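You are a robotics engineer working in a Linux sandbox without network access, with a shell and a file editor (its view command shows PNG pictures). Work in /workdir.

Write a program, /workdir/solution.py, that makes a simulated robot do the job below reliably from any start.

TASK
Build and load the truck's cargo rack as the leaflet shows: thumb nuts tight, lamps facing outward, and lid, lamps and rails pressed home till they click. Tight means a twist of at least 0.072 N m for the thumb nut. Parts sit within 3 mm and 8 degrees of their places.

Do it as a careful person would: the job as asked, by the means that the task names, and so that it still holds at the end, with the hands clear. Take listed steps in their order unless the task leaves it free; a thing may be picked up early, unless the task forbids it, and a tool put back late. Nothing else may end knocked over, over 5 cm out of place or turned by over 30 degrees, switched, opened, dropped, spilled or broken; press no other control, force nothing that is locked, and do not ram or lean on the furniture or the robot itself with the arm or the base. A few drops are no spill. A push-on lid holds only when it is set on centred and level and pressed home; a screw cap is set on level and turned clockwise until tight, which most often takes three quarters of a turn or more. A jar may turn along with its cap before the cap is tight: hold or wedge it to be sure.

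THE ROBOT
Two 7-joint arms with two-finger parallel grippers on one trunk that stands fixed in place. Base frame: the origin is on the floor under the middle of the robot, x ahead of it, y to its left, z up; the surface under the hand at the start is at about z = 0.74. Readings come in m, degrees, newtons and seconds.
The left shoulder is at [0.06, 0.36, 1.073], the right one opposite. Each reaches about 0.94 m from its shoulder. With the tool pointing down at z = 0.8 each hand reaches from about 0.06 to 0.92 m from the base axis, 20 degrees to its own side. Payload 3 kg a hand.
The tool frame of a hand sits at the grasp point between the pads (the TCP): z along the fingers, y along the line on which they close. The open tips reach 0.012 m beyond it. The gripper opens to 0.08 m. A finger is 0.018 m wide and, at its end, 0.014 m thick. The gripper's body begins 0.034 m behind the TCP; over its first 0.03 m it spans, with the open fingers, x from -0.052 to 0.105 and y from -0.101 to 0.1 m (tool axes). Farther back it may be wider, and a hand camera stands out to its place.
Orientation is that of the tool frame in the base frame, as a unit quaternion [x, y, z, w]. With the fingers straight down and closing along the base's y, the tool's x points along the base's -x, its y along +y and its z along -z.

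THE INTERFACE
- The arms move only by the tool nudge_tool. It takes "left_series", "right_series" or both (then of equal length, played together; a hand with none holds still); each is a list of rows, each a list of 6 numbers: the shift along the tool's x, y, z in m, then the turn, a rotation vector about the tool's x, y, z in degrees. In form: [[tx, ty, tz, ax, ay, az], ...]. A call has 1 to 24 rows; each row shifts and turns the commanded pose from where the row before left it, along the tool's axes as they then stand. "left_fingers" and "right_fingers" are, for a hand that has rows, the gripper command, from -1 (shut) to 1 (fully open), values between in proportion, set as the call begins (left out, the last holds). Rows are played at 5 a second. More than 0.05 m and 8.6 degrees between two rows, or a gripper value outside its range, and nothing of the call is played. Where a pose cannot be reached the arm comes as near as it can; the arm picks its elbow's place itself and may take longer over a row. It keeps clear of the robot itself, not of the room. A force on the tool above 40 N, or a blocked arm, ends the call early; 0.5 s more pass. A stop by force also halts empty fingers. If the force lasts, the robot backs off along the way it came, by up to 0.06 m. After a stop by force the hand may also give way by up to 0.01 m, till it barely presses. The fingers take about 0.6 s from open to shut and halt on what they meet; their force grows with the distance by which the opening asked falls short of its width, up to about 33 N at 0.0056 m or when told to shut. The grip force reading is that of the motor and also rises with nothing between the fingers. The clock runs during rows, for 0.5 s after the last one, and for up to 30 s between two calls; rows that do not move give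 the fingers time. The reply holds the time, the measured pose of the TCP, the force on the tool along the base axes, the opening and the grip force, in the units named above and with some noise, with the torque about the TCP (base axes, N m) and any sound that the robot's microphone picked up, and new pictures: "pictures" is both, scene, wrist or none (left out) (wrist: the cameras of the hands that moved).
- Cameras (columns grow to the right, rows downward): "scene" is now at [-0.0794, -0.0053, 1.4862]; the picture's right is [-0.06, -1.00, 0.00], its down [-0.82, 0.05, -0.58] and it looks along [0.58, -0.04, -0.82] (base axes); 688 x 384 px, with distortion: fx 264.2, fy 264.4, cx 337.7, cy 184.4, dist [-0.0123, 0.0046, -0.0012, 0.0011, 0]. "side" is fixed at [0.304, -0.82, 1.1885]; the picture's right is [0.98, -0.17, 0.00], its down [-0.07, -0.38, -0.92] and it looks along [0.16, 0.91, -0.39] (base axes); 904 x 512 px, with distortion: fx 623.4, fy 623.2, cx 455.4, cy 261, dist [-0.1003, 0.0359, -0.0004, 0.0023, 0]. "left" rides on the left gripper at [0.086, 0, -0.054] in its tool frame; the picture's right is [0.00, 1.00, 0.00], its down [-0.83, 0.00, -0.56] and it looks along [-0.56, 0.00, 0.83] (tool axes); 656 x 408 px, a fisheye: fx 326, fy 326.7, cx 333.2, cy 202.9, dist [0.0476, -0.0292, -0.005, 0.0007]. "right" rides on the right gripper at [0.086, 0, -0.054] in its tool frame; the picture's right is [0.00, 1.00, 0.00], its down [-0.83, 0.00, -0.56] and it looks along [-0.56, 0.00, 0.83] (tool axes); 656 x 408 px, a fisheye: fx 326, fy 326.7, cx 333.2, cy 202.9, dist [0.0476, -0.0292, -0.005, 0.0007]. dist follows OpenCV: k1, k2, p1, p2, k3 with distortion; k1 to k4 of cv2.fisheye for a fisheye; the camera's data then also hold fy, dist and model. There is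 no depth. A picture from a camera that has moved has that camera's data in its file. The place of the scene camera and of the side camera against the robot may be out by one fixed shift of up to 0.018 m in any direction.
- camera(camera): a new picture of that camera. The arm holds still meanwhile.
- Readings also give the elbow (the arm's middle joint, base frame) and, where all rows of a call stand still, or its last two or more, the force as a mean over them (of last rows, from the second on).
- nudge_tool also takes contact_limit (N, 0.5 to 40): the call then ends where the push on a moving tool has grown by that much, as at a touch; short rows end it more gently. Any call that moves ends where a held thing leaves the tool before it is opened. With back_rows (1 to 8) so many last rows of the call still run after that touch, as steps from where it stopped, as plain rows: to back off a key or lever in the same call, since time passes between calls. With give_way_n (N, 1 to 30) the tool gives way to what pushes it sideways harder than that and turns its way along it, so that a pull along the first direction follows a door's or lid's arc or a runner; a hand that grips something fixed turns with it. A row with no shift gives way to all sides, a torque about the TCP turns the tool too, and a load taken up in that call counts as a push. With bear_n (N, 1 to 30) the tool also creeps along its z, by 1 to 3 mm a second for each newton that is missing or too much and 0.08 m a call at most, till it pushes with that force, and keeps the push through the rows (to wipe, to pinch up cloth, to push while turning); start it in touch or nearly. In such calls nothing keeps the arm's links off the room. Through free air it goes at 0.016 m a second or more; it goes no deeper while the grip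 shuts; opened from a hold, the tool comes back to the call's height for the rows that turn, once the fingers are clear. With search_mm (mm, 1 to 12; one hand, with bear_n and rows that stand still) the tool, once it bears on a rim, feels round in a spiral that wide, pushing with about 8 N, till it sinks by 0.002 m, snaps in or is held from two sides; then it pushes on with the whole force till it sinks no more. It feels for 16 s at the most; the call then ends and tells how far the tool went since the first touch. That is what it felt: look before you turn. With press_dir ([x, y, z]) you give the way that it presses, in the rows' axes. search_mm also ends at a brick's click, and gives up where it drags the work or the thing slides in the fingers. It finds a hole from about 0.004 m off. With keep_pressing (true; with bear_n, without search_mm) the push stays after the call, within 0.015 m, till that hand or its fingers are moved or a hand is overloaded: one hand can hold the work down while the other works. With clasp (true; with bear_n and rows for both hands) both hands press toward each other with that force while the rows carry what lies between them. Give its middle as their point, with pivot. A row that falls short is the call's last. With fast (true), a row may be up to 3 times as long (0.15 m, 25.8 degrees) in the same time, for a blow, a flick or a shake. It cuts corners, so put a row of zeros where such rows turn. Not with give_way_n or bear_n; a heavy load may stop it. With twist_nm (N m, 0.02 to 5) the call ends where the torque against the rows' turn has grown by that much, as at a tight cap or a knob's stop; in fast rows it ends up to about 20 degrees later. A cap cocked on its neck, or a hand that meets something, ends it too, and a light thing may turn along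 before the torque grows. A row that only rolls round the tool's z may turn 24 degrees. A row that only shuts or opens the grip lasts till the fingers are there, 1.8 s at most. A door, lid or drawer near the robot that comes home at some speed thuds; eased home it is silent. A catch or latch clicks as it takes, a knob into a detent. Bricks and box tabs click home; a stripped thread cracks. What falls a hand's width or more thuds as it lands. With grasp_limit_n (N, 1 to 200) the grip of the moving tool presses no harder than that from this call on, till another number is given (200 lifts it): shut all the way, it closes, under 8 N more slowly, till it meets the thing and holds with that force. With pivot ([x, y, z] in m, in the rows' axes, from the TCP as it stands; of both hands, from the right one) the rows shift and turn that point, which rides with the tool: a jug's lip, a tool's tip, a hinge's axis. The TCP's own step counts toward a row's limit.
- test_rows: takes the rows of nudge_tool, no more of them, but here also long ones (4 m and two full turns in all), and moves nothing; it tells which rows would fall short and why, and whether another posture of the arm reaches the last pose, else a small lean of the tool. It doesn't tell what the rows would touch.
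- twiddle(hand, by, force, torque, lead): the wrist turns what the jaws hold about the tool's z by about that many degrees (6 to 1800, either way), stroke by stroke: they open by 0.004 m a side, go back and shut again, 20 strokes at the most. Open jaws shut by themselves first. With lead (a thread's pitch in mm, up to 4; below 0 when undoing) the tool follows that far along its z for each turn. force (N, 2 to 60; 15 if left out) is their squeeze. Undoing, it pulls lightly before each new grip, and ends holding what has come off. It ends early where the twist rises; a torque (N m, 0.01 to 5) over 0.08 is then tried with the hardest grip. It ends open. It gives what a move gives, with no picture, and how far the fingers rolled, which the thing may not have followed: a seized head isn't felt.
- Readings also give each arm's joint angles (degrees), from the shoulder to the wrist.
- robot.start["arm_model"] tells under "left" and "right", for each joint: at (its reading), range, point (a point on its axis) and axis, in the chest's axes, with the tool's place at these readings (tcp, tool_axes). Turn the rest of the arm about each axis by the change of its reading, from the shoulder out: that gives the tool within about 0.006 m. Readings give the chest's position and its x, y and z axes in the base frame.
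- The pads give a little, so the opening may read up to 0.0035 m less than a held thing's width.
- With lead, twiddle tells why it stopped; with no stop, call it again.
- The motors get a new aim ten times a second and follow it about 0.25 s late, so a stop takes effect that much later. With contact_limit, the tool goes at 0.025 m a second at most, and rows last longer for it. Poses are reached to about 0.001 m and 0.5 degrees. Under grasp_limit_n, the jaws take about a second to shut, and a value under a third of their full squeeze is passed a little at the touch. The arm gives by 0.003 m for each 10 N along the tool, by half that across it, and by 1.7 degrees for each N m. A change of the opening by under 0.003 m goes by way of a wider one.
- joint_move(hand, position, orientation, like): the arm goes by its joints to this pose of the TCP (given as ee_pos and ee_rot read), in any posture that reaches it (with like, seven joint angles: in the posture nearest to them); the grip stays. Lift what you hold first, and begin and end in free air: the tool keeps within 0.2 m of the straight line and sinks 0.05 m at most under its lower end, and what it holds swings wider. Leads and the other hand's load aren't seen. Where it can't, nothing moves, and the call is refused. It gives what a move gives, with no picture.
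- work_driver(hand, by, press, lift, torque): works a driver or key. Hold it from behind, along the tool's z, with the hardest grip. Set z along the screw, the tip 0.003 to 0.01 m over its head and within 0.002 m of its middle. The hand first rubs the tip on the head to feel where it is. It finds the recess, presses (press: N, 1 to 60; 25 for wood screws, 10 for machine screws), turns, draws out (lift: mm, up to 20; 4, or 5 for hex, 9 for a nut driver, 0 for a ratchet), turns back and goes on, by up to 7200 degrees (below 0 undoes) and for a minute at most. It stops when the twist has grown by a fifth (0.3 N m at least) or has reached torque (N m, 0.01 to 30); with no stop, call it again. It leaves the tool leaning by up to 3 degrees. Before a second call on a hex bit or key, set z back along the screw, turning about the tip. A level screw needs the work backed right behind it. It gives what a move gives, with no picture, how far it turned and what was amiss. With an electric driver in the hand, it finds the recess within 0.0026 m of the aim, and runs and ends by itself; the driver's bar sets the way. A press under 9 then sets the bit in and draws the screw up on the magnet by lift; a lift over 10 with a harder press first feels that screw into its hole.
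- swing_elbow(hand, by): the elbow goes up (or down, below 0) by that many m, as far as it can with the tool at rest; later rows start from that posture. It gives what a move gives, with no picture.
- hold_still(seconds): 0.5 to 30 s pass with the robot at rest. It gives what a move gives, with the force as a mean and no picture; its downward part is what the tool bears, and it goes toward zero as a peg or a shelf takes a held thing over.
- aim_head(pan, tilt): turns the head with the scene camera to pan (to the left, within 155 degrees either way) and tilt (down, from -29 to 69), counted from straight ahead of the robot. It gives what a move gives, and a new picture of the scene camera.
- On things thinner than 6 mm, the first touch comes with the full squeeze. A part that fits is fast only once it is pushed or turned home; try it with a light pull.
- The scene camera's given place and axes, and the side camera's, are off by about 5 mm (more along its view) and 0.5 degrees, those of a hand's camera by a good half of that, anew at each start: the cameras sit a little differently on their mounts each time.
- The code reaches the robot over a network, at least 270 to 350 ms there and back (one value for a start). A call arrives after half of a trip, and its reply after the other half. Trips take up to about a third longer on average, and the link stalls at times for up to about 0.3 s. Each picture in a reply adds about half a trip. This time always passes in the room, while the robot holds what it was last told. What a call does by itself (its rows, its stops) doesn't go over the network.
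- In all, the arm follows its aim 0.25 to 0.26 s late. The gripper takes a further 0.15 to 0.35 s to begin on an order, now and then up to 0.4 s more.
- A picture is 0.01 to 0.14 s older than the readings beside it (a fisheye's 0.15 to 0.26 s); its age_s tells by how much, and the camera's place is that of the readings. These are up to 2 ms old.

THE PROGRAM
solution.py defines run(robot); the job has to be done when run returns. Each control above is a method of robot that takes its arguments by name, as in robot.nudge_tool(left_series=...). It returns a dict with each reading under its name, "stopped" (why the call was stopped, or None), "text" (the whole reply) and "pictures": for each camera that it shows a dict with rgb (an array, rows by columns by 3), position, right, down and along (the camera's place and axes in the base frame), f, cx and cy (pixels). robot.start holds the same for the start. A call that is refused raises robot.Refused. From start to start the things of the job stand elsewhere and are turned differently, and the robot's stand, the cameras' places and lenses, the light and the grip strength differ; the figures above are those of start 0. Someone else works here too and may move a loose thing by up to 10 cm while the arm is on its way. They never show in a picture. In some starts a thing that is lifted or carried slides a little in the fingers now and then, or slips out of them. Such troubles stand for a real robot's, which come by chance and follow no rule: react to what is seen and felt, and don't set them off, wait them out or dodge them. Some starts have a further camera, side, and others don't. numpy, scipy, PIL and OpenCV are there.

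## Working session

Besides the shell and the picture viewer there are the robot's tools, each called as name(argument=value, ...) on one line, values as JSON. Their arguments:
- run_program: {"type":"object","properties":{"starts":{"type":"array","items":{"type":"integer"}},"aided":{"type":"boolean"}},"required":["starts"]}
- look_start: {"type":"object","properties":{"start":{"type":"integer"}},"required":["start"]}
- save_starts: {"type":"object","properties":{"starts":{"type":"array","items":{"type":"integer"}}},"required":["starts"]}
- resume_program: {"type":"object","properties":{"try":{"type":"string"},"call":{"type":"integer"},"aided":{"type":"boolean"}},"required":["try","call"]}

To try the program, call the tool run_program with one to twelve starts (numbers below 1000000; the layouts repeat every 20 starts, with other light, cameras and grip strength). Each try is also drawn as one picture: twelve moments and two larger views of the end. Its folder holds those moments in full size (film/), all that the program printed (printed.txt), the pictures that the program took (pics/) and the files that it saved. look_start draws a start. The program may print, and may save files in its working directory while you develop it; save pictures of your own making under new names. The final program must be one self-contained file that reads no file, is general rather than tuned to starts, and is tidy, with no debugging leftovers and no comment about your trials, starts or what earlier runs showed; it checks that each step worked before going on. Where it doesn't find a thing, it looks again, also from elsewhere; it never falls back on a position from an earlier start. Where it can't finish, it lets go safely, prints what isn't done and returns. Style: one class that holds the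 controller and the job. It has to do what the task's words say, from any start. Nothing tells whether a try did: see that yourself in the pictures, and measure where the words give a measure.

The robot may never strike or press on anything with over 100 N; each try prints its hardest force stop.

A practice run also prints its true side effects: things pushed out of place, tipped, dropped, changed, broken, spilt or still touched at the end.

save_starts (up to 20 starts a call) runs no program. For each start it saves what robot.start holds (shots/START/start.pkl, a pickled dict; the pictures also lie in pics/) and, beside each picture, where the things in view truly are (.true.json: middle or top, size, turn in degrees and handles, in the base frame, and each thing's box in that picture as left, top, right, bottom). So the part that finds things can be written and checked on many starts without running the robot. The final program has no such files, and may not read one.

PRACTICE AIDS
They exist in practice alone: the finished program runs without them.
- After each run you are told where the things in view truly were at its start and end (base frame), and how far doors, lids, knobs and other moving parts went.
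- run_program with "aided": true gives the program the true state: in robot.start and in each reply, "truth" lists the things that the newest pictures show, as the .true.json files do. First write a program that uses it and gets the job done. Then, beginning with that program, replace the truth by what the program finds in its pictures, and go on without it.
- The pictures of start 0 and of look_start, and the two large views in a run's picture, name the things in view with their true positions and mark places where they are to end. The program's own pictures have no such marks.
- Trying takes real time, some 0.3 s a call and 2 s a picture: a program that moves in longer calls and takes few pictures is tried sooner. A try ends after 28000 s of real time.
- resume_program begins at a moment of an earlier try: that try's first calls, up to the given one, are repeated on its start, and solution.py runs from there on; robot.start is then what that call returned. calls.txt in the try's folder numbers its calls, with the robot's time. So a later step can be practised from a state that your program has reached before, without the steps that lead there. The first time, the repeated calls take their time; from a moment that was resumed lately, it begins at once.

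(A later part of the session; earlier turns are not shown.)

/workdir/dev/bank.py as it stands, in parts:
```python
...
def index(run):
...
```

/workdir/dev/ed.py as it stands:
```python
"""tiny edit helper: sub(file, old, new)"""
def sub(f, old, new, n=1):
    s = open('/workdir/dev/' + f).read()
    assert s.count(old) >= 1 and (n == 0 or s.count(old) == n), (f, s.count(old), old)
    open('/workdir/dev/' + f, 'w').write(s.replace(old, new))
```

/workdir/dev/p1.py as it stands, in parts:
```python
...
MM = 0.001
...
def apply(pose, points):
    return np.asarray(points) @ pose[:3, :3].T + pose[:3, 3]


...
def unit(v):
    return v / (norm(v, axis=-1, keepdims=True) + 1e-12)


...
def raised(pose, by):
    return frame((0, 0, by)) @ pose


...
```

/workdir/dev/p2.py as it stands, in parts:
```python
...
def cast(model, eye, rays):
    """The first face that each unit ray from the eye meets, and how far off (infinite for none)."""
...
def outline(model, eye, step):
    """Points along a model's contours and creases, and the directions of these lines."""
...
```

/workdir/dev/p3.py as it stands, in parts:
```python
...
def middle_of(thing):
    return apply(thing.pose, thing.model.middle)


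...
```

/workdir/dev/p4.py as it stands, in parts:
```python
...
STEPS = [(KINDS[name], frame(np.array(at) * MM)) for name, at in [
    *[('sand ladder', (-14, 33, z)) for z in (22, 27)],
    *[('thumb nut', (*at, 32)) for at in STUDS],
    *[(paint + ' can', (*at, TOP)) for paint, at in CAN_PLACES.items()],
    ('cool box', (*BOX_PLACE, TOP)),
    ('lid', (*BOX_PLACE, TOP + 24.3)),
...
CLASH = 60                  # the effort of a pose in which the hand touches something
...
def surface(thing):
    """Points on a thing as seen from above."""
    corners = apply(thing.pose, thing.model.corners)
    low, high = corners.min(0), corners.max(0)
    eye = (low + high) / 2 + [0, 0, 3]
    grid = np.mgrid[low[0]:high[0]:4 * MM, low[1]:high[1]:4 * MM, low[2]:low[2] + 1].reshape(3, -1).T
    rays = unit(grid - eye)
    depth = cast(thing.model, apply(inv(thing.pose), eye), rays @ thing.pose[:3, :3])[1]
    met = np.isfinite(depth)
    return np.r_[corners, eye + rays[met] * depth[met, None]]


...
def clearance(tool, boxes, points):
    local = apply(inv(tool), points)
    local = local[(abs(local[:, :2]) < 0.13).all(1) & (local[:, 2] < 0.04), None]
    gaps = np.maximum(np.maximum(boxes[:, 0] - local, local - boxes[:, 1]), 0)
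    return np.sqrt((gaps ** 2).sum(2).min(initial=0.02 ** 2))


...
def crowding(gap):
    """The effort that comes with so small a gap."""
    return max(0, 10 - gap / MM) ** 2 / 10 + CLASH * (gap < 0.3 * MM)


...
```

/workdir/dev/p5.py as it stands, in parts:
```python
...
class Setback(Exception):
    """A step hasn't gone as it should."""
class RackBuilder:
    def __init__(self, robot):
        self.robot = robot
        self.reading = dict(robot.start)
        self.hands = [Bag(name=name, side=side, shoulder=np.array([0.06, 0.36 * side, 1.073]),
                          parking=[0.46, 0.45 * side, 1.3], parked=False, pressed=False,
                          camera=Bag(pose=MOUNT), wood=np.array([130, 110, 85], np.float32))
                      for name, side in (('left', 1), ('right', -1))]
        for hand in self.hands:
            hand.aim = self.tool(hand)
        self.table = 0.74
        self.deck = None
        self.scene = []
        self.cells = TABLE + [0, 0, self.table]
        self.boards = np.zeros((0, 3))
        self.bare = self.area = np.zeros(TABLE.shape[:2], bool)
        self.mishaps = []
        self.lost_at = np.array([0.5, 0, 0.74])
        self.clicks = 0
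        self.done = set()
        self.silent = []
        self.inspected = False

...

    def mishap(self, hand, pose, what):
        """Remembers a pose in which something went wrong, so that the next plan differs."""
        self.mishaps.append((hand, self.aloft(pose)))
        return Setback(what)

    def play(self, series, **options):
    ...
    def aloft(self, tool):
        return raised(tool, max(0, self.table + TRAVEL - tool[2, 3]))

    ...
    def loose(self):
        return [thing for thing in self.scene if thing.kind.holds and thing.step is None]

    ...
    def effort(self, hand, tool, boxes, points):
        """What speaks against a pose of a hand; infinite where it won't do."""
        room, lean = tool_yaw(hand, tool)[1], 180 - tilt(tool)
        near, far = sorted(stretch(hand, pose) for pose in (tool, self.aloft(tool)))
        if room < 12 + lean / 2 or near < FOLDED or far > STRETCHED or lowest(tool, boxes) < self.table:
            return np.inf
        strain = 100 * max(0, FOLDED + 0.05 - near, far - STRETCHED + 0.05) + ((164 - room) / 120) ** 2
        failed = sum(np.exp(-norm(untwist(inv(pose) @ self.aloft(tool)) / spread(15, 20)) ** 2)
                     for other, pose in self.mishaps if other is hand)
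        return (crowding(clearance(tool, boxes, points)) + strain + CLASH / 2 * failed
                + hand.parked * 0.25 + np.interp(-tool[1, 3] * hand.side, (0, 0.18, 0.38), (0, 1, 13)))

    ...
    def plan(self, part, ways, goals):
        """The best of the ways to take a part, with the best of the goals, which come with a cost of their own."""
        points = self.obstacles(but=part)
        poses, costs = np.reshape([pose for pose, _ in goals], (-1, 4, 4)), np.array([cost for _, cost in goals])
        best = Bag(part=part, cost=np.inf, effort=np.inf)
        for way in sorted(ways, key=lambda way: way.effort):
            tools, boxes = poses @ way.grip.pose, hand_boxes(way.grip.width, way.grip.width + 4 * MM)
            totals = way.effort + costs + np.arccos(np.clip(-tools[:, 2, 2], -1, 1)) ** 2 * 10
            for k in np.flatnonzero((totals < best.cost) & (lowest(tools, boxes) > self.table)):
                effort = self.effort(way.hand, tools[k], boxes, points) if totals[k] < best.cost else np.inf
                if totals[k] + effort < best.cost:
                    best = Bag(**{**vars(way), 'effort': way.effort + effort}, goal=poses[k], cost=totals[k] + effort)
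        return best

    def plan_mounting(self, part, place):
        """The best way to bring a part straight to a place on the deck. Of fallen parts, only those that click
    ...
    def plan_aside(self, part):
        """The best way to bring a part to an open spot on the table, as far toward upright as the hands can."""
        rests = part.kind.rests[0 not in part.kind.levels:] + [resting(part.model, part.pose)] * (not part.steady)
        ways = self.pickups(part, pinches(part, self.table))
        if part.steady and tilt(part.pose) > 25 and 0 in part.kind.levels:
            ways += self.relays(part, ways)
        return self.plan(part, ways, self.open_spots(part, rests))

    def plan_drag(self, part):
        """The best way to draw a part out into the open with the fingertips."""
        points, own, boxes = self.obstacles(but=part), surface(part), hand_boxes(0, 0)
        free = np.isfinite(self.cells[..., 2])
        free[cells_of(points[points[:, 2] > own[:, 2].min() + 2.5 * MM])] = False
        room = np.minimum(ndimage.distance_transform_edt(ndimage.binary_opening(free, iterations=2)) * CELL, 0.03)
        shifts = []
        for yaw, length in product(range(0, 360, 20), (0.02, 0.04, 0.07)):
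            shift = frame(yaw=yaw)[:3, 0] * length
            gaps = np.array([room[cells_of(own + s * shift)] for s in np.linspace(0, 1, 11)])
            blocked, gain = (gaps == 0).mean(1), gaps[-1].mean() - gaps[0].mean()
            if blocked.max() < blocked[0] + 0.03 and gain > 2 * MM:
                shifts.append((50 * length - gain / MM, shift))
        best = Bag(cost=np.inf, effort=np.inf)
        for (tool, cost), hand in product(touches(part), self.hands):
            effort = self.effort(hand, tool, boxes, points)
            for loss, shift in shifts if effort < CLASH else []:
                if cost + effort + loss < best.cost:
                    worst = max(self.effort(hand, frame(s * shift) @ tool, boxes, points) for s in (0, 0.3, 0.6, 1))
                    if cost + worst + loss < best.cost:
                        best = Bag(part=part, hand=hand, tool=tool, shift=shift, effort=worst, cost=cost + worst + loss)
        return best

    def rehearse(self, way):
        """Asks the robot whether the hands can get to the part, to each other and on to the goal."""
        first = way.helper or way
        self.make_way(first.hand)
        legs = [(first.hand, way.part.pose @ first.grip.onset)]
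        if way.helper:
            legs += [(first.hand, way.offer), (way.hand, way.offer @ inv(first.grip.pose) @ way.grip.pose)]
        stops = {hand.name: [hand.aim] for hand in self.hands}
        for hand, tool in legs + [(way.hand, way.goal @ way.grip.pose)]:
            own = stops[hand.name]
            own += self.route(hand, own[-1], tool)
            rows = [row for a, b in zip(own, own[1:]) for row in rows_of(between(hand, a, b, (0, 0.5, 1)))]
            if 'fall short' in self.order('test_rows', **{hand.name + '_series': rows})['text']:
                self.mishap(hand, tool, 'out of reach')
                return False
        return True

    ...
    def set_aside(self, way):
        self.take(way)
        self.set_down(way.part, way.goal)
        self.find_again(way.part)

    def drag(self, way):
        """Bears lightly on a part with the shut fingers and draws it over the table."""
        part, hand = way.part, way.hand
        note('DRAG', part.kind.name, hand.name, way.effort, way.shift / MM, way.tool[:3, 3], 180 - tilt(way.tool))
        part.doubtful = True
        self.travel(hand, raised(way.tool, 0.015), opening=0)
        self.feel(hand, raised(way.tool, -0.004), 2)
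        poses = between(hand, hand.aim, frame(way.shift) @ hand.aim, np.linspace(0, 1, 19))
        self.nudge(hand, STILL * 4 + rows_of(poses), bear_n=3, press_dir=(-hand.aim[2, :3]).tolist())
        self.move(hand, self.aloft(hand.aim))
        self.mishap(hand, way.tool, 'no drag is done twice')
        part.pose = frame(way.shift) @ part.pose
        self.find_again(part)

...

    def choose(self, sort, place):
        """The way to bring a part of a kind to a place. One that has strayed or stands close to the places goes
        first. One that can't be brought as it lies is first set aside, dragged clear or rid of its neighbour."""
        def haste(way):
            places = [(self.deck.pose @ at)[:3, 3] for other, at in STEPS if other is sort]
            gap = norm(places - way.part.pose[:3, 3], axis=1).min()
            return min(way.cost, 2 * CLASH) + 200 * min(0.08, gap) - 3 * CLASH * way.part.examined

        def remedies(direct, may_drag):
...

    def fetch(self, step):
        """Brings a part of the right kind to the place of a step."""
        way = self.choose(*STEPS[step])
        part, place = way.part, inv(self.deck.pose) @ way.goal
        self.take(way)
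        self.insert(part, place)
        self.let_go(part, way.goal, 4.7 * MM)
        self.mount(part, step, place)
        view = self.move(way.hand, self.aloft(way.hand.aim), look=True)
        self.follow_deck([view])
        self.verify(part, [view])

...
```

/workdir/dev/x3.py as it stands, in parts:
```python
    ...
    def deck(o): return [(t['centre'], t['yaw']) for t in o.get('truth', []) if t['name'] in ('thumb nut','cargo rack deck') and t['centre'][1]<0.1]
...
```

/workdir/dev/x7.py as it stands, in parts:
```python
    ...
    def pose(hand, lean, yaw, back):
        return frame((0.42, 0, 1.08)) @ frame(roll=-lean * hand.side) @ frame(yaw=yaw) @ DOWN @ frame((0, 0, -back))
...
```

View /tmp/a.png

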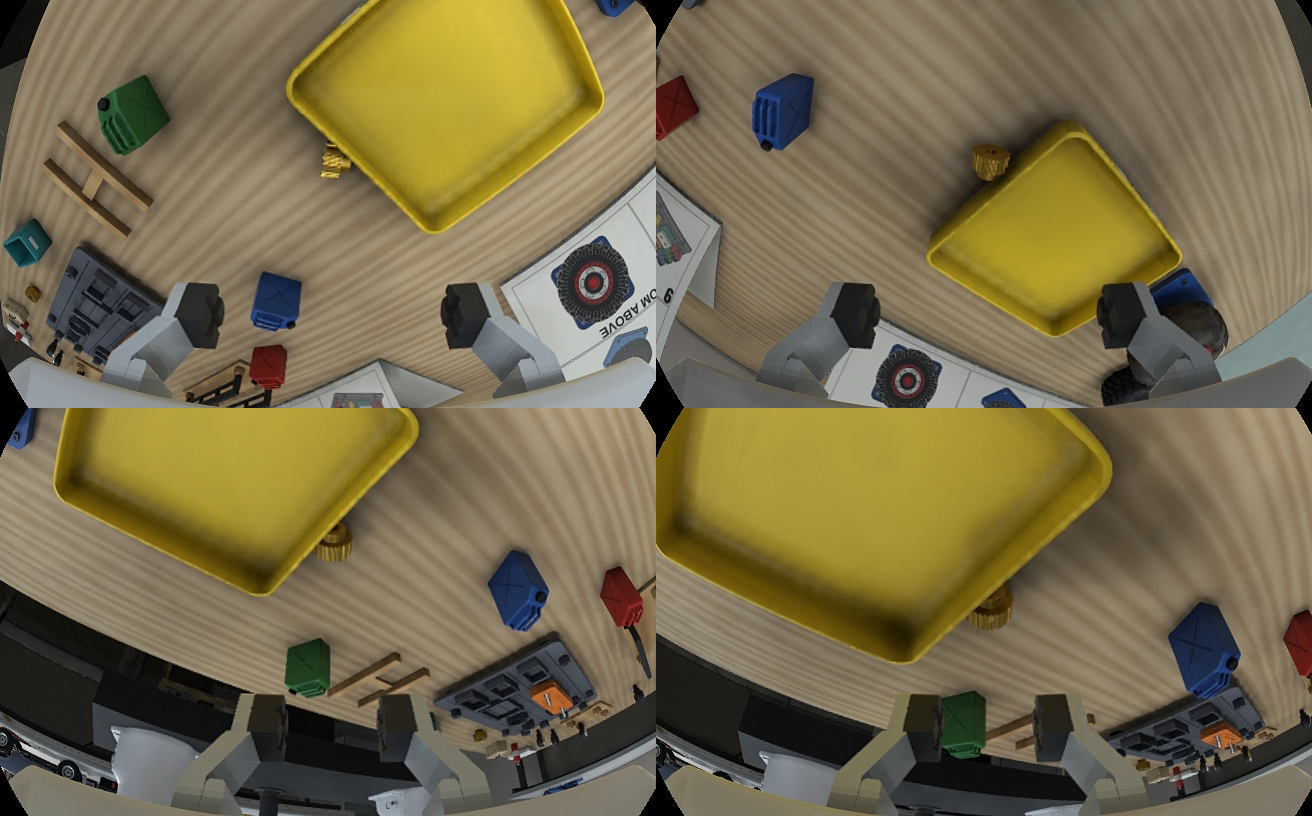

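```bash
cd /workdir/dev; mkdir -p old/r20; cp p?.py old/r20/; python3 - <<'E'
from ed import sub
sub('p4.py','''    """Points on a thing as seen from above."""
    corners = apply(thing.pose, thing.model.corners)
    low, high = corners.min(0), corners.max(0)
    eye = (low + high) / 2 + [0, 0, 3]
    grid = np.mgrid[low[0]:high[0]:4 * MM, low[1]:high[1]:4 * MM, low[2]:low[2] + 1].reshape(3, -1).T
    rays = unit(grid - eye)
    depth = cast(thing.model, apply(inv(thing.pose), eye), rays @ thing.pose[:3, :3])[1]
    met = np.isfinite(depth)
    return np.r_[corners, eye + rays[met] * depth[met, None]]
''','''    """Points on a thing's corners, edges and faces as seen from above."""
    corners = apply(thing.pose, thing.model.corners)
    low, high = corners.min(0), corners.max(0)
    eye = (low + high) / 2 + [0, 0, 3]
    grid = np.mgrid[low[0]:high[0]:4 * MM, low[1]:high[1]:4 * MM, low[2]:low[2] + 1].reshape(3, -1).T
    rays, own_eye = unit(grid - eye), apply(inv(thing.pose), eye)
    depth = cast(thing.model, own_eye, rays @ thing.pose[:3, :3])[1]
    met = np.isfinite(depth)
    edges = apply(thing.pose, outline(thing.model, own_eye, 4 * MM)[0])
    return np.r_[corners, edges, eye + rays[met] * depth[met, None]]
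''')
sub('p5.py','''    def mishap(self, hand, pose, what):
        """Remembers a pose in which something went wrong, so that the next plan differs."""
        self.mishaps.append((hand, self.aloft(pose)))
        return Setback(what)
''','''    def shun(self, hand, pose):
        """Remembers a pose of a hand, so that the next plan differs."""
        self.shunned.append((hand, self.aloft(pose)))

    def mishap(self, hand, pose, what):
        self.shun(hand, pose)
        return Setback(what)
''')
sub('p5.py','self.mishaps = []','self.shunned = []')
sub('p5.py','''                     for other, pose in self.mishaps if other is hand)
        return (crowding(clearance(tool, boxes, points)) + strain + CLASH / 2 * failed
''','''                     for other, pose in self.shunned if other is hand)
        gap = min(clearance(raised(tool, z), boxes, points) for z in ((0, 0.012, 0.024) if lean > 10 else (0,)))
        return (crowding(gap) + strain + CLASH / 2 * failed
''')
sub('p5.py',"self.mishap(hand, tool, 'out of reach')","self.shun(hand, tool)")
sub('p5.py',"self.mishap(hand, way.tool, 'no drag is done twice')","self.shun(hand, way.tool)")
sub('p5.py',"best = Bag(cost=np.inf, effort=np.inf)\n        for (tool, cost)","best = Bag(part=part, cost=np.inf, effort=np.inf)\n        for (tool, cost)")
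s=open('p5.py').read()
a=s.index('    def choose(self'); b=s.index('    def fetch(self')
s=s[:a]+'''    def options(self, direct, may_drag):
        """Ways to deal with a part, the plainest first: mount it as it lies, set it aside, drag it clear or take a
        neighbour away. Dragging comes first where the fingers have failed twice."""
        part, middle = direct.part, middle_of(direct.part)
        failed = sum(norm((pose[:3, 3] - middle)[:2]) < 0.03 for _, pose in self.shunned) > 1
        if may_drag and failed:
            yield self.plan_drag(part)
        yield direct
        yield self.plan_aside(part)
        if may_drag and not failed:
            yield self.plan_drag(part)
        for other in sorted(self.loose(), key=lambda t: norm(middle_of(t) - middle))[1:4]:
            if norm(middle_of(other) - middle) < 0.11:
                yield self.plan_aside(other)

    def choose(self, sort, place):
        """The way to bring a part of a kind to a place, once it has been made fit to be taken. One that has strayed
        or stands close to the places goes first."""
        def haste(way):
            places = [(self.deck.pose @ at)[:3, 3] for other, at in STEPS if other is sort]
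            gap = norm(places - way.part.pose[:3, 3], axis=1).min()
            return min(way.cost, 2 * CLASH) + 200 * min(0.08, gap) - 3 * CLASH * way.part.examined

        for attempt in range(10):
            parts = [t for t in self.loose() if t.kind is sort]
            if not parts:
                raise Setback('no %s is in sight' % sort.name)
            direct, ways = min((self.plan_mounting(part, place) for part in parts), key=haste), []
            for way in self.options(direct, direct.part.examined and attempt < 4):
                ways.append(way)
                if way.effort <= CLASH:
                    break
            else:
                way = min((way for way in ways if way.part is direct.part), key=lambda way: way.effort)
            if way.cost == np.inf:
                break
            if hasattr(way, 'shift'):
                self.drag(way)
            elif self.rehearse(way):
                if way is direct:
                    return way
                self.set_aside(way)
        raise Setback('no hand can take the %s as it lies' % sort.name)

'''+s[b:]
open('p5.py','w').write(s)
E
cat pl3.py; ls pl*.py
```

```text
from fk import *
def state(run,n):
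    L=Log(run); job=mkjob(int(run.split('start')[1])%20); fx=[t for t in job.scene if t.kind.name=='tray']; job.scene=[]
    for k,p,h,pl,st in L.by[min(m for m in L.by if m>n)][4]['scene']:
        t=new_thing(ALL[k],p); t.place=pl; t.step=st; job.scene.append(t)
    if not any(t.kind.name=='tray' for t in job.scene): job.scene+=fx
    job.deck=job.scene[0]; job.table=job.deck.pose[2,3]; return job
def plot(job,part,way,half=0.09,size=450):
    c=middle_of(part); im=np.full((size,size,3),255,np.uint8); f=lambda p:np.int32(size/2-(p[...,[1,0]]-c[[1,0]])*size/2/half)
    P=job.obstacles(but=part)
    for u,z in zip(f(P),P[:,2]-job.table): cv2.circle(im,tuple(map(int,u)),2,(int(min(z*4000,200)),)*2+(255-int(min(z*2000,200)),),-1)
    S=surface(part)
    for u in f(S): cv2.circle(im,tuple(map(int,u)),2,(255,0,0),-1)
    if hasattr(way,'shift'):
        for u in f(S+way.shift): cv2.circle(im,tuple(map(int,u)),1,(255,150,0),-1)
        cv2.polylines(im,[f(apply(way.tool,rect(18,28,12)*MM))],True,(0,160,0),2)
    return im
if __name__=='__main__':
  ims=[]
  for run,n,name in [('020_start61',304,'lamp'),('020_start67',216,'green can'),('020_start67',593,'rail'),('020_start69',599,'lamp'),('020_start72',52,'thumb nut')]:
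    job=state(run,n); part=[t for t in job.loose() if t.kind.name==name][-1]; part.examined=True; part.steady=bed(part,job.table)
    t=time.time(); a=job.plan_aside(part); t1=time.time(); w=job.plan_drag(part)
    print(run,name,middle_of(part),part.steady,'aside %.0f (%.0fs)'%(a.effort,t1-t),'drag %.0f %.0f (%.0fs)'%(w.effort,w.cost,time.time()-t1),hasattr(w,'shift') and (w.shift/MM,w.hand.name,180-tilt(w.tool),w.tool[2,3]-job.table))
    ims.append(plot(job,part,w))
  save('/tmp/a.png',sheet(ims,3))
pl1.py
pl2.py
pl3.py
```

```bash
cd /workdir/dev; export OMP_NUM_THREADS=1 OPENBLAS_NUM_THREADS=1; python3 sm.py -q '01[2-9]_start*' '02*' 2>/dev/null | grep '==\|SLID' | grep -B1 SLID | grep -v '^--' | cut -c1-250
```

```text
(no output)
```

```bash
cd /workdir/dev; export OMP_NUM_THREADS=1 OPENBLAS_NUM_THREADS=1; for g in '016*' '017*' '019*' '020*' '021*'; do python3 sm.py -q "$g" 2>&1 | grep '==\|SLID\|Error' | grep -B1 'SLID\|Error' | grep -v '^--' | cut -c1-250; done
```

```text
== 016_start46
339 rail   r c0 L0.45 G0.2 D0.54 H0.42 SLID0.51(0.8,-0.1,-4.6) @-0.5,0.3,-1.2* D0.52 C0.41
350 rail   r c4 L0.45 G0.2 D0.50 H0.48 SLID0.57(2.1,-0.4,-5.1) @-0.7,0.1,-0.9* D0.51 C0.50 D0.48
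== 016_start50
339 rail   l c1 L0.44 G0.1 D0.49 H0.26 SLID0.33(1.4,-0.1,-5.2) @-0.3,0.1,-0.6* D0.50 C0.42
351 rail   l c11 L0.44 G0.1 D0.51 H0.46 SLID0.54(0.9,-0.1,-5.6) @-0.9,0.1,-0.9* D0.52 C0.51 D0.50
== 016_start51
333 rail   r c18 L0.51 G0.1 D0.43 H0.34 SLID0.44(0.8,-0.3,-5.8) @0.0,0.2,-0.8* D0.51 C0.51 D0.42
== 016_start54
294 lamp   r c3 L0.59 G-1.7 D0.62 H0.53 SLID0.59(-0.3,-0.3,-0.2) @0.3,-0.3,-0.2* D0.66 C0.47
== 016_start56
328 rail   l c5 L0.48 G0.0 D0.48 H0.45 SLID0.53(0.9,0.1,-5.1) @0.2,-0.5,-1.1* D0.57 C0.54 D0.48
== 016_start57
247 red c  r c4 L0.66 G0.0(-2.1,-0.4,-0.0) D0.56 H0.33 SLID0.43(2.4,0.3,2.7) @-0.3,-0.7,-10.4 D0.60 H0.35 SLID0.55(1.4,0.2,3.6) @-1.2,-0.9,-1.0 D0.59
== 016_start59
285 rail   r c1 L0.46 G0.3 D0.44(-4.0,-2.1,-0.2) H0.41 SLID0.48(0.8,-0.1,-5.2) @-0.7,-0.5,-11.1 !!294 the hand fell short of its goal D0.39(4.0,2.2,0.3)
313 rail   l c0 L0.43 G0.1 D0.37 H0.43 SLID0.49(0.2,0.0,-4.6) @0.9,0.4,-1.2* D0.46 C0.48
326 rail   r c7 L0.51 G0.1 D0.51 H0.40 SLID0.46(1.3,-0.1,-5.0) @1.0,0.4,-1.1* D0.52 C0.53 D0.43
== 017_start20
628 lamp   r c4 L0.62 G-1.8 D0.45 H0.48 SLID0.53(0.1,-0.5,-0.7) @0.5,-0.6,0.1* D0.56
724 rail   l c0 L0.38 G0.2 D0.46 H0.44 SLID0.49(0.1,-0.1,-4.5) @-2.6,-0.6,-1.2* D0.57 ELBOW:0.1176 ELBOW:0.06864 [0.118 0.497 -0.499 -0.00 0.00 0.00]
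== 017_start21
411 lamp   r c3 L0.57 G-1.5 D0.46 H0.49 SLID0.54(-1.0,0.5,0.3) @-0.7,0.3,0.4* D0.54
426 rail   r c0 L0.45(2.1,0.7,-0.2) G0.3 D0.40 H0.43 SLID0.48(0.2,-0.1,-4.6) @-1.3,-0.1,-0.8* D0.44
438 rail   r c4 L0.46 G0.2 D0.40 H0.45 SLID0.54(1.7,-0.2,-4.8) @1.6,0.9,-1.5* D0.48
== 017_start22
 10 ladder l c3 L0.77 G-0.6 D0.56 H0.39 SLID0.52(-0.5,-0.1,4.1) @-0.2,0.4,0.4 @0.4,-0.6,0.5 D0.58 C0.66
== 017_start23
379 lid    l c12 L0.71 G-0.9 D0.45 H0.40 SLID0.56(-0.3,0.0,3.8) @0.7,0.7,0.6* D0.59 C0.75
631 rail   l c0 L0.33 G0.1 D0.44 H0.40 SLID0.45(1.4,0.3,-4.6) @0.3,0.3,-0.8* D0.54 C0.50
== 019_start63
176 red c  l c1 L0.67 C0.64 G0.1 D0.52 H0.27 SLID0.38(0.5,-0.1,1.0) @-0.4,0.2,-2.3 @0.4,-0.1,-2.5 D0.57 C0.47
== 019_start66
327 rail   r c0 L0.39 C0.59(-0.3,0.1,7.3,0.1) G0.4 D0.51 H0.47 SLID0.53(-0.1,-0.0,-4.2) @-0.2,-0.3,-1.0* D0.56 C0.45 ELBOW:0.1075 ELBOW:0.006353 [-0.401 -0.101 -0.197 0.08 -0.08 -0.00]
340 rail   r c4 L0.45 C0.52(-1.3,0.4,6.5,0.0) G0.4 D0.51 H0.46 SLID0.53(1.9,-0.1,-4.3) @1.1,0.3,-2.6* D0.55 C0.48(-1.5,-0.2,3.1,0.0) D0.52
== 019_start68
247 exting r c1 L0.51 C0.48 G-0.9 D0.49 H0.14 SLID0.43(1.4,0.1,3.5) @-0.4,-0.1,1.1 @-0.5,-0.2,1.1 D0.53 C0.46
== 019_start70
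227 box    l c1 L0.45 C0.48 G-0.3 D0.49 H0.20 SLID0.26(-2.2,0.1,4.4) @-1.0,0.3,-2.3 @-0.8,-0.3,-2.2 D0.57 C0.28(-1.0,0.6,-3.0,-0.4) ELBOW:0.1119 ELBOW:0.05402 [-0.00 0.0995 0.1 0.00 0.00 0.00]
343 rail   l c1 L0.46 C0.53(0.9,0.0,5.8,-0.0) G-0.1 D0.47 H0.45 SLID0.51(2.3,0.2,-4.7) @-0.5,0.1,-0.6* D0.55 C0.52(-1.0,0.0,2.6,0.1)
== 019_start75
 34 nut    l c4 L0.59 C0.62 G-1.1(-0.6,-0.1,-2.1) D0.54 H0.24 SLID0.40(0.1,-0.0,2.2) @0.4,-0.1,-4.4 @0.5,-0.6,-4.5 D0.55 C0.54(0.0,-0.8,3.5,-0.5) S2196 D0.63
231 chest  r c7 WAY:alone steady to [0.569 -0.09 0.754] 0.03168 w 21.8 [0.00 -0.00 24] L0.55 C0.52 G-0.6 D0.44 H0.17 SLID0.37(2.8,-0.3,3.2) @0.6,0.2,-8.7 @1.5,0.2,-8.4 D0.48 H0.17 SLID0.34(1.0,-0.6,4.3) @0.4,-1.1,-1.5 @1.1,-1.6,-1.3 D0.58 C0.65
345 rail   r c6 L0.47 C0.55(-1.6,0.0,6.5,-0.1) G0.2 D0.50 H0.42 SLID0.48(1.8,-0.2,-4.7) @0.7,0.1,-1.8* D0.60 C0.52 D0.54
== 019_start76
301 rail   l c0 L0.47 C0.55(0.7,0.0,6.0,0.0) G0.1 D0.47 H0.42 SLID0.48(2.7,0.0,-4.2) @0.5,-0.1,-0.9* D0.55 C0.50 ELBOW:0.1089 ELBOW:0.06586 [-0.00 -0.00 -0.1 0.159 -0.164 -0.163]
== 020_start60
321 lamp   l c6 L0.60 C0.60 G-1.4 D0.52 H0.46 SLID0.51(0.2,0.5,-0.4) @-0.8,-0.3,-0.2* D0.59 C0.54 ELBOW:0.1792 ELBOW:0.06185 [-0.297 -0.101 -0.302 -0.115 -0.114 -0.00]
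334 rail   l c0 L0.39 C0.56(1.5,0.1,8.8,0.1) G0.1 D0.42 H0.41 SLID0.47(0.8,-0.0,-5.2) @0.5,0.2,-0.8* D0.54 C0.48
346 rail   l c4 L0.37 C0.52(2.5,-0.2,8.6,-0.1) G0.1 D0.48 H0.46 SLID0.51(0.3,-0.2,-5.2) @-1.4,-0.1,-1.4* D0.57 C0.51
== 020_start61
 22 ladder r c14 L0.64 C0.67 G-0.9 D0.59 H0.49 SLID0.55(-0.4,-0.0,4.7) @0.3,-0.6,0.4 @0.5,-0.1,0.4 D0.69 C0.43
122 red c  l c1 L0.66 C0.65 G0.2 D0.52 H0.39 @-0.2,0.4,-12.9 @0.5,0.6,-12.8 D0.53 H0.19 SLID0.35(-0.5,0.3,11.2) @-0.5,0.6,-8.5 @-0.6,0.4,-8.6 D0.57 H0.21 SLID0.37(-0.4,0.0,11.6) @-0.1,-0.0,-0.5 @0.3,0.5,-0.7 D0.58 C0.52
490 rail   l c0 L0.43 C0.53(0.7,-0.3,7.3,-0.0) G0.4 D0.46 H0.40 SLID0.45(0.0,-0.2,-4.5) @1.1,0.4,-1.0* D0.52 C0.43 ELBOW:0.1245 ELBOW:0.05246 [-0.483 0.422 -0.297 0.237 -0.249 -0.08]
== 020_start67
477 bottle r c0 L0.56 C0.58 G-0.3(2.2,0.2,-0.1) D0.47 H0.38 SLID0.44(-1.3,-0.1,2.7) @-0.4,-0.0,-0.9 @-0.5,0.5,-0.9 D0.51 C0.44
== 020_start69
259 box    r c1 L0.45 C0.52 G0.0 D0.48 H0.23 SLID0.32(-0.8,0.0,3.4) @-0.7,-0.0,0.6 @-0.3,0.1,0.3 D0.54 C0.30 ELBOW:0.1359 ELBOW:0.05887 [-0.502 0.09 0.198 -0.08 -0.08 -0.00]
554 lamp   r c3 L0.58 C0.58 G-1.2 D0.48 H0.53 SLID0.59(0.1,-0.6,-0.4) @0.3,-0.3,0.4* D0.57 C0.44 ELBOW:0.1591 ELBOW:0.06551 [-0.101 0.2 0.00 -0.00 0.00 0.00]
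700 lamp   l c14 L0.65 C0.66 G-1.5 D0.57 H0.49 SLID0.55(0.4,0.4,-0.9) @-1.4,-0.4,0.2* POP D0.60 C0.55 PRESS:lamp ELBOW:0.1236 ELBOW:0.0669 [0.1 -0.298 -0.601 -0.00 0.115 0.00] D0.60
718 rail   r c0 L0.44(2.1,0.2,-0.1) C0.56(-0.2,-0.1,8.0,0.1) G0.1 D0.49 H0.40 SLID0.50(0.4,-0.0,-6.0) @-0.2,0.4,-1.0* D0.56 C0.40
730 rail   r c18 L0.44 C0.50 G0.3 D0.51 H0.41 SLID0.47(0.1,-0.0,-4.8) @-0.9,0.2,-0.6* D0.60 C0.41(-2.0,-0.2,3.1,-0.0)
== 020_start71
203 lid    r c3 L0.75 C0.78 G-0.9 D0.37 H0.44 SLID0.56(0.0,-0.0,2.4) @0.7,0.6,0.2* D0.49 C0.74 ELBOW:0.1131 ELBOW:0.0281 [-0.497 -0.02 -0.403 0.08 -0.08 0.00]
371 lamp   r c4 WAY:alone steady to [0.497 -0.09 0.754] 0.1311 w 13.8 [0 -0.00 28] L0.57 C0.54 G-1.3 D0.52 H0.47 SLID0.52(0.1,0.5,-0.1) POP @-1.4,0.1,-0.1 D0.56 C0.53 PRESS:lamp D0.55
== 020_start72
440 rail   l c2 L0.45 C0.52(0.8,-0.3,7.9,-0.0) G0.2 D0.46 H0.39 SLID0.45(2.3,-0.1,-5.3) @2.6,-0.8,-0.6* D0.53 C0.48(-0.5,-0.1,2.2,0.0) ELBOW:0.1119 ELBOW:0.05671 [0.292 -0.119 0.103 0.08 -0.08 0.00]
== 020_start78
485 rail   r c0 L0.42 C0.52(-0.8,0.1,7.7,-0.1) G0.6 D0.48 H0.36 SLID0.47(1.5,-0.2,-6.5) @0.7,-0.2,-1.0* D0.54 C0.46 ELBOW:0.1273 ELBOW:0.03053 [0.00 -0.00 0.1 -0.162 0.00 0.00]
499 rail   r c4 L0.44 C0.51(-1.3,0.1,6.3,0.1) G0.2 D0.51 H0.40 SLID0.54(1.1,-0.4,-6.7) @1.6,0.0,-1.0* D0.54 C0.50
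== 021_start81
329 rail   r c0 L0.42 C0.56(-0.1,0.6,8.5,-0.1) G0.0 D0.47 H0.46 SLID0.58(1.0,-0.2,-5.5) @-1.4,-0.1,-0.8* D0.53 C0.46
342 rail   r c4 L0.43 C0.47(-2.1,-0.0,6.0,0.0) G-0.3 D0.52 H0.44 SLID0.54(1.7,-0.1,-6.3) @1.0,0.2,-1.1* D0.55 C0.48 D0.52
== 021_start83
200 lid    l c6 L0.72 C0.71 G-1.3 D0.52 H0.48 SLID0.61(-0.8,-0.1,3.9) @0.6,-0.4,0.7* D0.61 C0.64
== 021_start84
307 rail   r c0 L0.41 C0.56(0.1,-0.1,9.3,-0.0) G0.1 D0.50 H0.45 SLID0.55(1.5,-0.3,-5.8) @-1.2,0.1,-1.7* D0.56 C0.46
319 rail   r c6 L0.47 C0.51(2.1,-0.0,5.8,-0.0) G0.1 D0.54 H0.45 SLID0.52(1.5,-0.1,-4.8) @1.1,0.5,-1.0* D0.57 C0.45 D0.51
== 021_start85
232 box    l c2 L0.44 C0.45(-1.9,-0.5,-2.1,-0.2) G-0.1 D0.52 H0.15 SLID0.25(-1.9,-0.0,4.5) @-1.1,-0.4,1.3 @-1.3,-1.0,1.2 D0.57 C0.27(-1.2,0.6,-2.5,-0.6)
== 021_start86
323 rail   r c0 L0.44 C0.55(-0.4,0.2,8.0,0.1) G-0.1 D0.52 H0.45 SLID0.56(-0.1,-0.2,-6.3) @-0.9,-0.3,-1.7* D0.59 C0.46
335 rail   r c4 L0.45 C0.52(-1.3,-0.2,8.4,0.1) G0.0 D0.51 H0.44 SLID0.55(1.9,-0.1,-5.9) @1.1,-0.3,-2.1* D0.59 C0.45(-1.4,-0.3,2.8,-0.0) D0.55
== 021_start87
314 rail   l c1 L0.48 C0.49(0.9,-0.5,5.9,-0.0) G0.2 D0.51 H0.41 SLID0.48(2.0,0.0,-5.1) @1.0,-0.3,-0.6* D0.58 C0.48
== 021_start88
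166 green  l c3 L0.64 C0.62 G0.2 D0.57 H0.16 SLID0.28(1.8,0.1,9.0) @0.3,-0.9,-11.7 @0.7,-0.3,-11.8 D0.63 H0.13 SLID0.27(2.7,0.1,7.8) @0.8,-0.3,-12.6 @1.3,-0.1,-12.7 D0.61 H0.11 SLID0.30(0.2,-0.2,9.0) @0.1,-0.1,-10.7 @0.9,0.5,-10.9 D0.60 H0.13 SLID0.3
308 lamp   r c2 L0.60 C0.61 G-1.4 D0.47 H0.47 SLID0.53(-0.5,0.5,-0.2) @-0.3,0.1,-0.3* D0.60 C0.57
== 021_start89
307 rail   r c1 ELBOW:0.1027 L0.44 C0.57(-0.6,0.1,8.5,0.1) G-0.2 D0.46 H0.44 SLID0.52(1.8,0.1,-5.7) @0.5,-0.2,-1.3* D0.52 C0.41 ELBOW:0.1106
321 rail   r c16 L0.45 C0.48 G0.0 D0.51 H0.38 SLID0.49(2.1,-0.3,-6.2) @0.7,0.3,-1.2* D0.58 C0.48 ELBOW:0.1647 D0.54
== 021_start90
157 blue   l c11 L0.62 C0.58 G0.4 D0.55 H0.25 SLID0.36(0.3,0.1,3.2) @0.8,0.4,-0.8 @0.1,0.4,-0.8 D0.56(2.5,-0.6,-0.2) C0.40
307 rail   l c1 L0.52 C0.54(1.6,0.5,6.3,-0.0) G0.1 D0.46 H0.36 SLID0.42(1.5,-0.1,-4.2) @0.5,-0.2,-0.1* D0.50 C0.50
```

```bash
cd /workdir/dev; export OMP_NUM_THREADS=1 OPENBLAS_NUM_THREADS=1; awk '/^[0-9]/{n=$1} n>=165&&n<=200' ../runs/021_start88/trace.txt | grep 'held\|## at\|picture' | cut -c1-150; awk '/^[0-9]/{n=$1} n>=122&&n<=142' ../runs/020_start61/trace.txt | grep 'held\|## at\|picture' | cut -c1-150;  awk '/^[0-9]/{n=$1} n>=231&&n<=245' ../runs/019_start75/trace.txt | grep 'held\|## at\|picture' | cut -c1-150
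```

```text
166 t473/803 nudge left=9 fast=True picture=wrist fingers=0.1 -> [330.3,128.9,867.7] F[-0.53,0.07,0.04] M[0.02,-0.04,0.02] w44.4 q3,7=[11,1]
167 t475/806 nudge left=5 picture=wrist -> [330.6,129.1,816.8] F[0.17,-0.39,-0.28] M[0.0,0.03,-0.05] w44.4 q3,7=[10,6]
170 t486/814 nudge left=15 fast=True picture=wrist -> [450.7,220.5,813.6] F[0.35,0.07,-0.06] M[-0.03,0.0,0.04] w33.8 q3,7=[4,34]
      ## held 0.1574 [-0.84 -0.25 0.779 -0.121 0.564 0.462] 0.2775 [1.78 0.115 8.97]
      ## at [0.26 -0.902 -11.7 -0.47 -0.03 -0.375] 0
      ## at [0.26 -0.902 -11.7 -0.47 -0.03 -0.375] 0
      ## at [0.681 -0.338 -11.8 -0.364 0.09 -0.377] 0
174 t496/828 nudge left=4 picture=wrist -> [452.3,222.2,824.0] F[0.32,0.18,-0.13] M[-0.02,0.0,0.03] w33.8 q3,7=[8,25]
      ## held 0.1343 [-0.934 -0.115 -0.05 0.48 0.104 -0.262] 0.2711 [2.69 0.139 7.8]
      ## at [0.816 -0.303 -12.6 -0.454 -0.588 0.00] 0
      ## at [0.816 -0.303 -12.6 -0.454 -0.588 0.00] 0
      ## at [1.3 -0.126 -12.7 -0.367 -0.236 0.00] 0
178 t506/841 nudge left=4 picture=wrist -> [452.6,221.7,822.9] F[-0.03,-0.17,0.03] M[-0.04,0.03,-0.01] w33.8 q3,7=[6,30]
      ## held 0.1096 [-1.11 -0.326 0.485 -0.26 0.26 0.797] 0.3006 [0.196 -0.16 8.97]
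      ## at [0.146 -0.07 -10.7 -0.282 -0.454 0.145] 0
      ## at [0.146 -0.07 -10.7 -0.282 -0.454 0.145] 0
      ## at [0.865 0.468 -10.9 -0.292 -0.34 0.145] 0
182 t516/853 nudge left=4 picture=wrist -> [449.3,221.1,823.2] F[-0.11,-0.09,-0.09] M[0.01,0.0,0.0] w33.8 q3,7=[4,33]
      ## held 0.1301 [-1.29 -0.327 0.66 0.302 -0.09 1.17] 0.3591 [-1.03 -0.44 9.47]
      ## at [-0.273 -1.06 -10.4 -0.243 -0.687 -0.431] 0
      ## at [-0.273 -1.06 -10.4 -0.243 -0.687 -0.431] 0
      ## at [0.68 -1.29 -10.1 -0.505 -0.368 -0.316] 0
186 t526/867 nudge left=4 picture=wrist -> [449.6,221.3,824.5] F[0.14,-0.14,0.37] M[-0.02,0.01,0.01] w33.8 q3,7=[4,33]
      ## held 0.1356 [-1.74 -0.01 0.422 1.53 -0.294 0.259] 0.3908 [-1.45 -0.756 9.69]
      ## at [0.446 0.563 -0.38 0.168 0.336 0.158] 0
      ## at [0.446 0.563 -0.38 0.168 0.336 0.158] 0
      ## at [0.943 0.681 -0.662 0.243 -0.345 0.03] 0
191 t538/880 nudge left=6 picture=wrist -> [446.8,221.3,865.8] F[-0.17,-0.06,-0.07] M[0.01,0.01,-0.02] w38.0 q3,7=[4,35]
194 t542/886 nudge left=7 picture=wrist fingers=0.1 -> [501.5,346.5,866.1] F[0.2,-0.11,-0.03] M[0.04,-0.01,0.02] w44.1 q3,7=[-3,-6]
195 t544/888 nudge left=5 picture=wrist -> [502.3,347.1,816.2] F[0.15,-0.1,-0.24] M[-0.03,0.01,-0.02] w44.1 q3,7=[-3,-7]
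198 t555/897 nudge left=15 picture=wrist -> [414.2,214.0,814.6] F[0.04,-0.06,-0.11] M[-0.01,0.04,0.01] w34.5 q3,7=[6,37]
      ## held 0.4187 [0.119 0.07 -0.53 0.519 -0.832 -0.508] 0.3464 [-0.247 -0.115 6.61]
      ## at [-0.647 0.159 -0.517 0.206 -0.158 0.01] 0
      ## at [-0.647 0.159 -0.517 0.206 -0.158 0.01] 0
122 t412/871 nudge left=12 fast=True picture=wrist fingers=0.1 -> [536.5,177.3,865.8] F[0.1,0.16,0.14] M[0.01,-0.01,-0.05] w44.3 q3,7=[3,-59]
123 t414/874 nudge left=5 picture=wrist -> [533.9,178.1,815.6] F[0.18,0.01,-0.13] M[-0.01,-0.04,-0.02] w44.3 q3,7=[3,-58]
126 t425/886 nudge left=17 fast=True picture=wrist -> [417.7,92.1,812.5] F[0.05,-0.06,-0.12] M[0.01,-0.01,0.01] w34.4 q3,7=[0,36]
      ## held 0.3877 [-0.204 0.11 -0.654 -0.04 -0.605 -0.397] 0.2926 [0.283 -0.112 2.36]
      ## at [-0.204 0.353 -12.9 -0.331 -0.217 0.198] 0
      ## at [-0.204 0.353 -12.9 -0.331 -0.217 0.198] 0
      ## at [0.505 0.633 -12.8 -0.331 -0.217 0.198] 0
130 t435/906 nudge left=4 picture=wrist -> [416.8,90.3,813.7] F[-0.28,0.22,-0.02] M[0.03,-0.02,-0.06] w33.6 q3,7=[1,35]
      ## held 0.1876 [-0.425 -0.197 0.61 -0.186 -0.511 -0.616] 0.3468 [-0.48 0.262 11.2]
      ## at [-0.515 0.608 -8.5 0.662 0.203 -0.399] 0
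      ## at [-0.515 0.608 -8.5 0.662 0.203 -0.399] 0
      ## at [-0.63 0.415 -8.6 0.441 0.442 -0.288] 0
134 t445/926 nudge left=4 picture=wrist -> [416.9,90.9,825.7] F[0.05,0.18,-0.24] M[-0.01,-0.03,0.03] w33.6 q3,7=[2,30]
      ## held 0.2064 [-0.912 -0.118 0.595 0.558 -0.175 0.139] 0.3708 [-0.379 0.01 11.6]
      ## at [-0.125 -0.01 -0.473 -0.671 0.409 -0.772] 0
      ## at [-0.125 -0.01 -0.473 -0.671 0.409 -0.772] 0
      ## at [0.31 0.464 -0.676 -0.23 -0.07 -0.775] 0
140 t462/956 nudge left=6 picture=wrist -> [415.0,91.4,865.0] F[0.21,0.55,0.23] M[0.01,-0.02,0.02] w38.6 q3,7=[0,35]
231 t675/864 nudge right=17 fast=True picture=wrist fingers=-0.2 -> [691.2,-328.7,864.9] F[0.02,-0.25,-0.01] M[0.01,-0.01,0.04] w31.5 q3,7=[-3,35]
232 t677/866 nudge right=5 picture=wrist -> [691.0,-329.3,814.7] F[0.13,0.06,0.0] M[-0.01,-0.01,0.02] w31.5 q3,7=[-3,35]
235 t689/874 nudge right=20 picture=wrist -> [569.0,-89.5,797.6] F[-0.25,-0.19,-0.62] M[0.0,0.01,-0.01] w20.7 q3,7=[6,34]
      ## held 0.1659 [-0.716 -0.225 0.634 0.77 -0.104 -0.04] 0.372 [2.79 -0.337 3.24]
      ## at [0.636 0.151 -8.72 0.466 -0.621 0.00] 0
      ## at [0.636 0.151 -8.72 0.466 -0.621 0.00] 0
      ## at [1.54 0.22 -8.43 0.586 -0.279 0.00] 0
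239 t699/885 nudge right=4 picture=wrist -> [573.1,-89.3,802.5] F[-0.28,0.26,-0.08] M[0.01,0.01,-0.04] w20.7 q3,7=[6,33]
      ## held 0.1692 [-0.447 -0.03 0.294 0.411 -0.382 -1.48] 0.3362 [0.991 -0.577 4.32]
      ## at [0.406 -1.07 -1.53 -0.04 -0.204 0.05] 0
      ## at [0.406 -1.07 -1.53 -0.04 -0.204 0.05] 0
      ## at [1.08 -1.6 -1.34 -0.04 -0.09 0.05] 0
244 t710/896 nudge right=6 picture=wrist -> [570.5,-89.5,865.9] F[0.03,-0.18,0.17] M[0.04,0.04,-0.01] w26.2 q3,7=[8,31]
```

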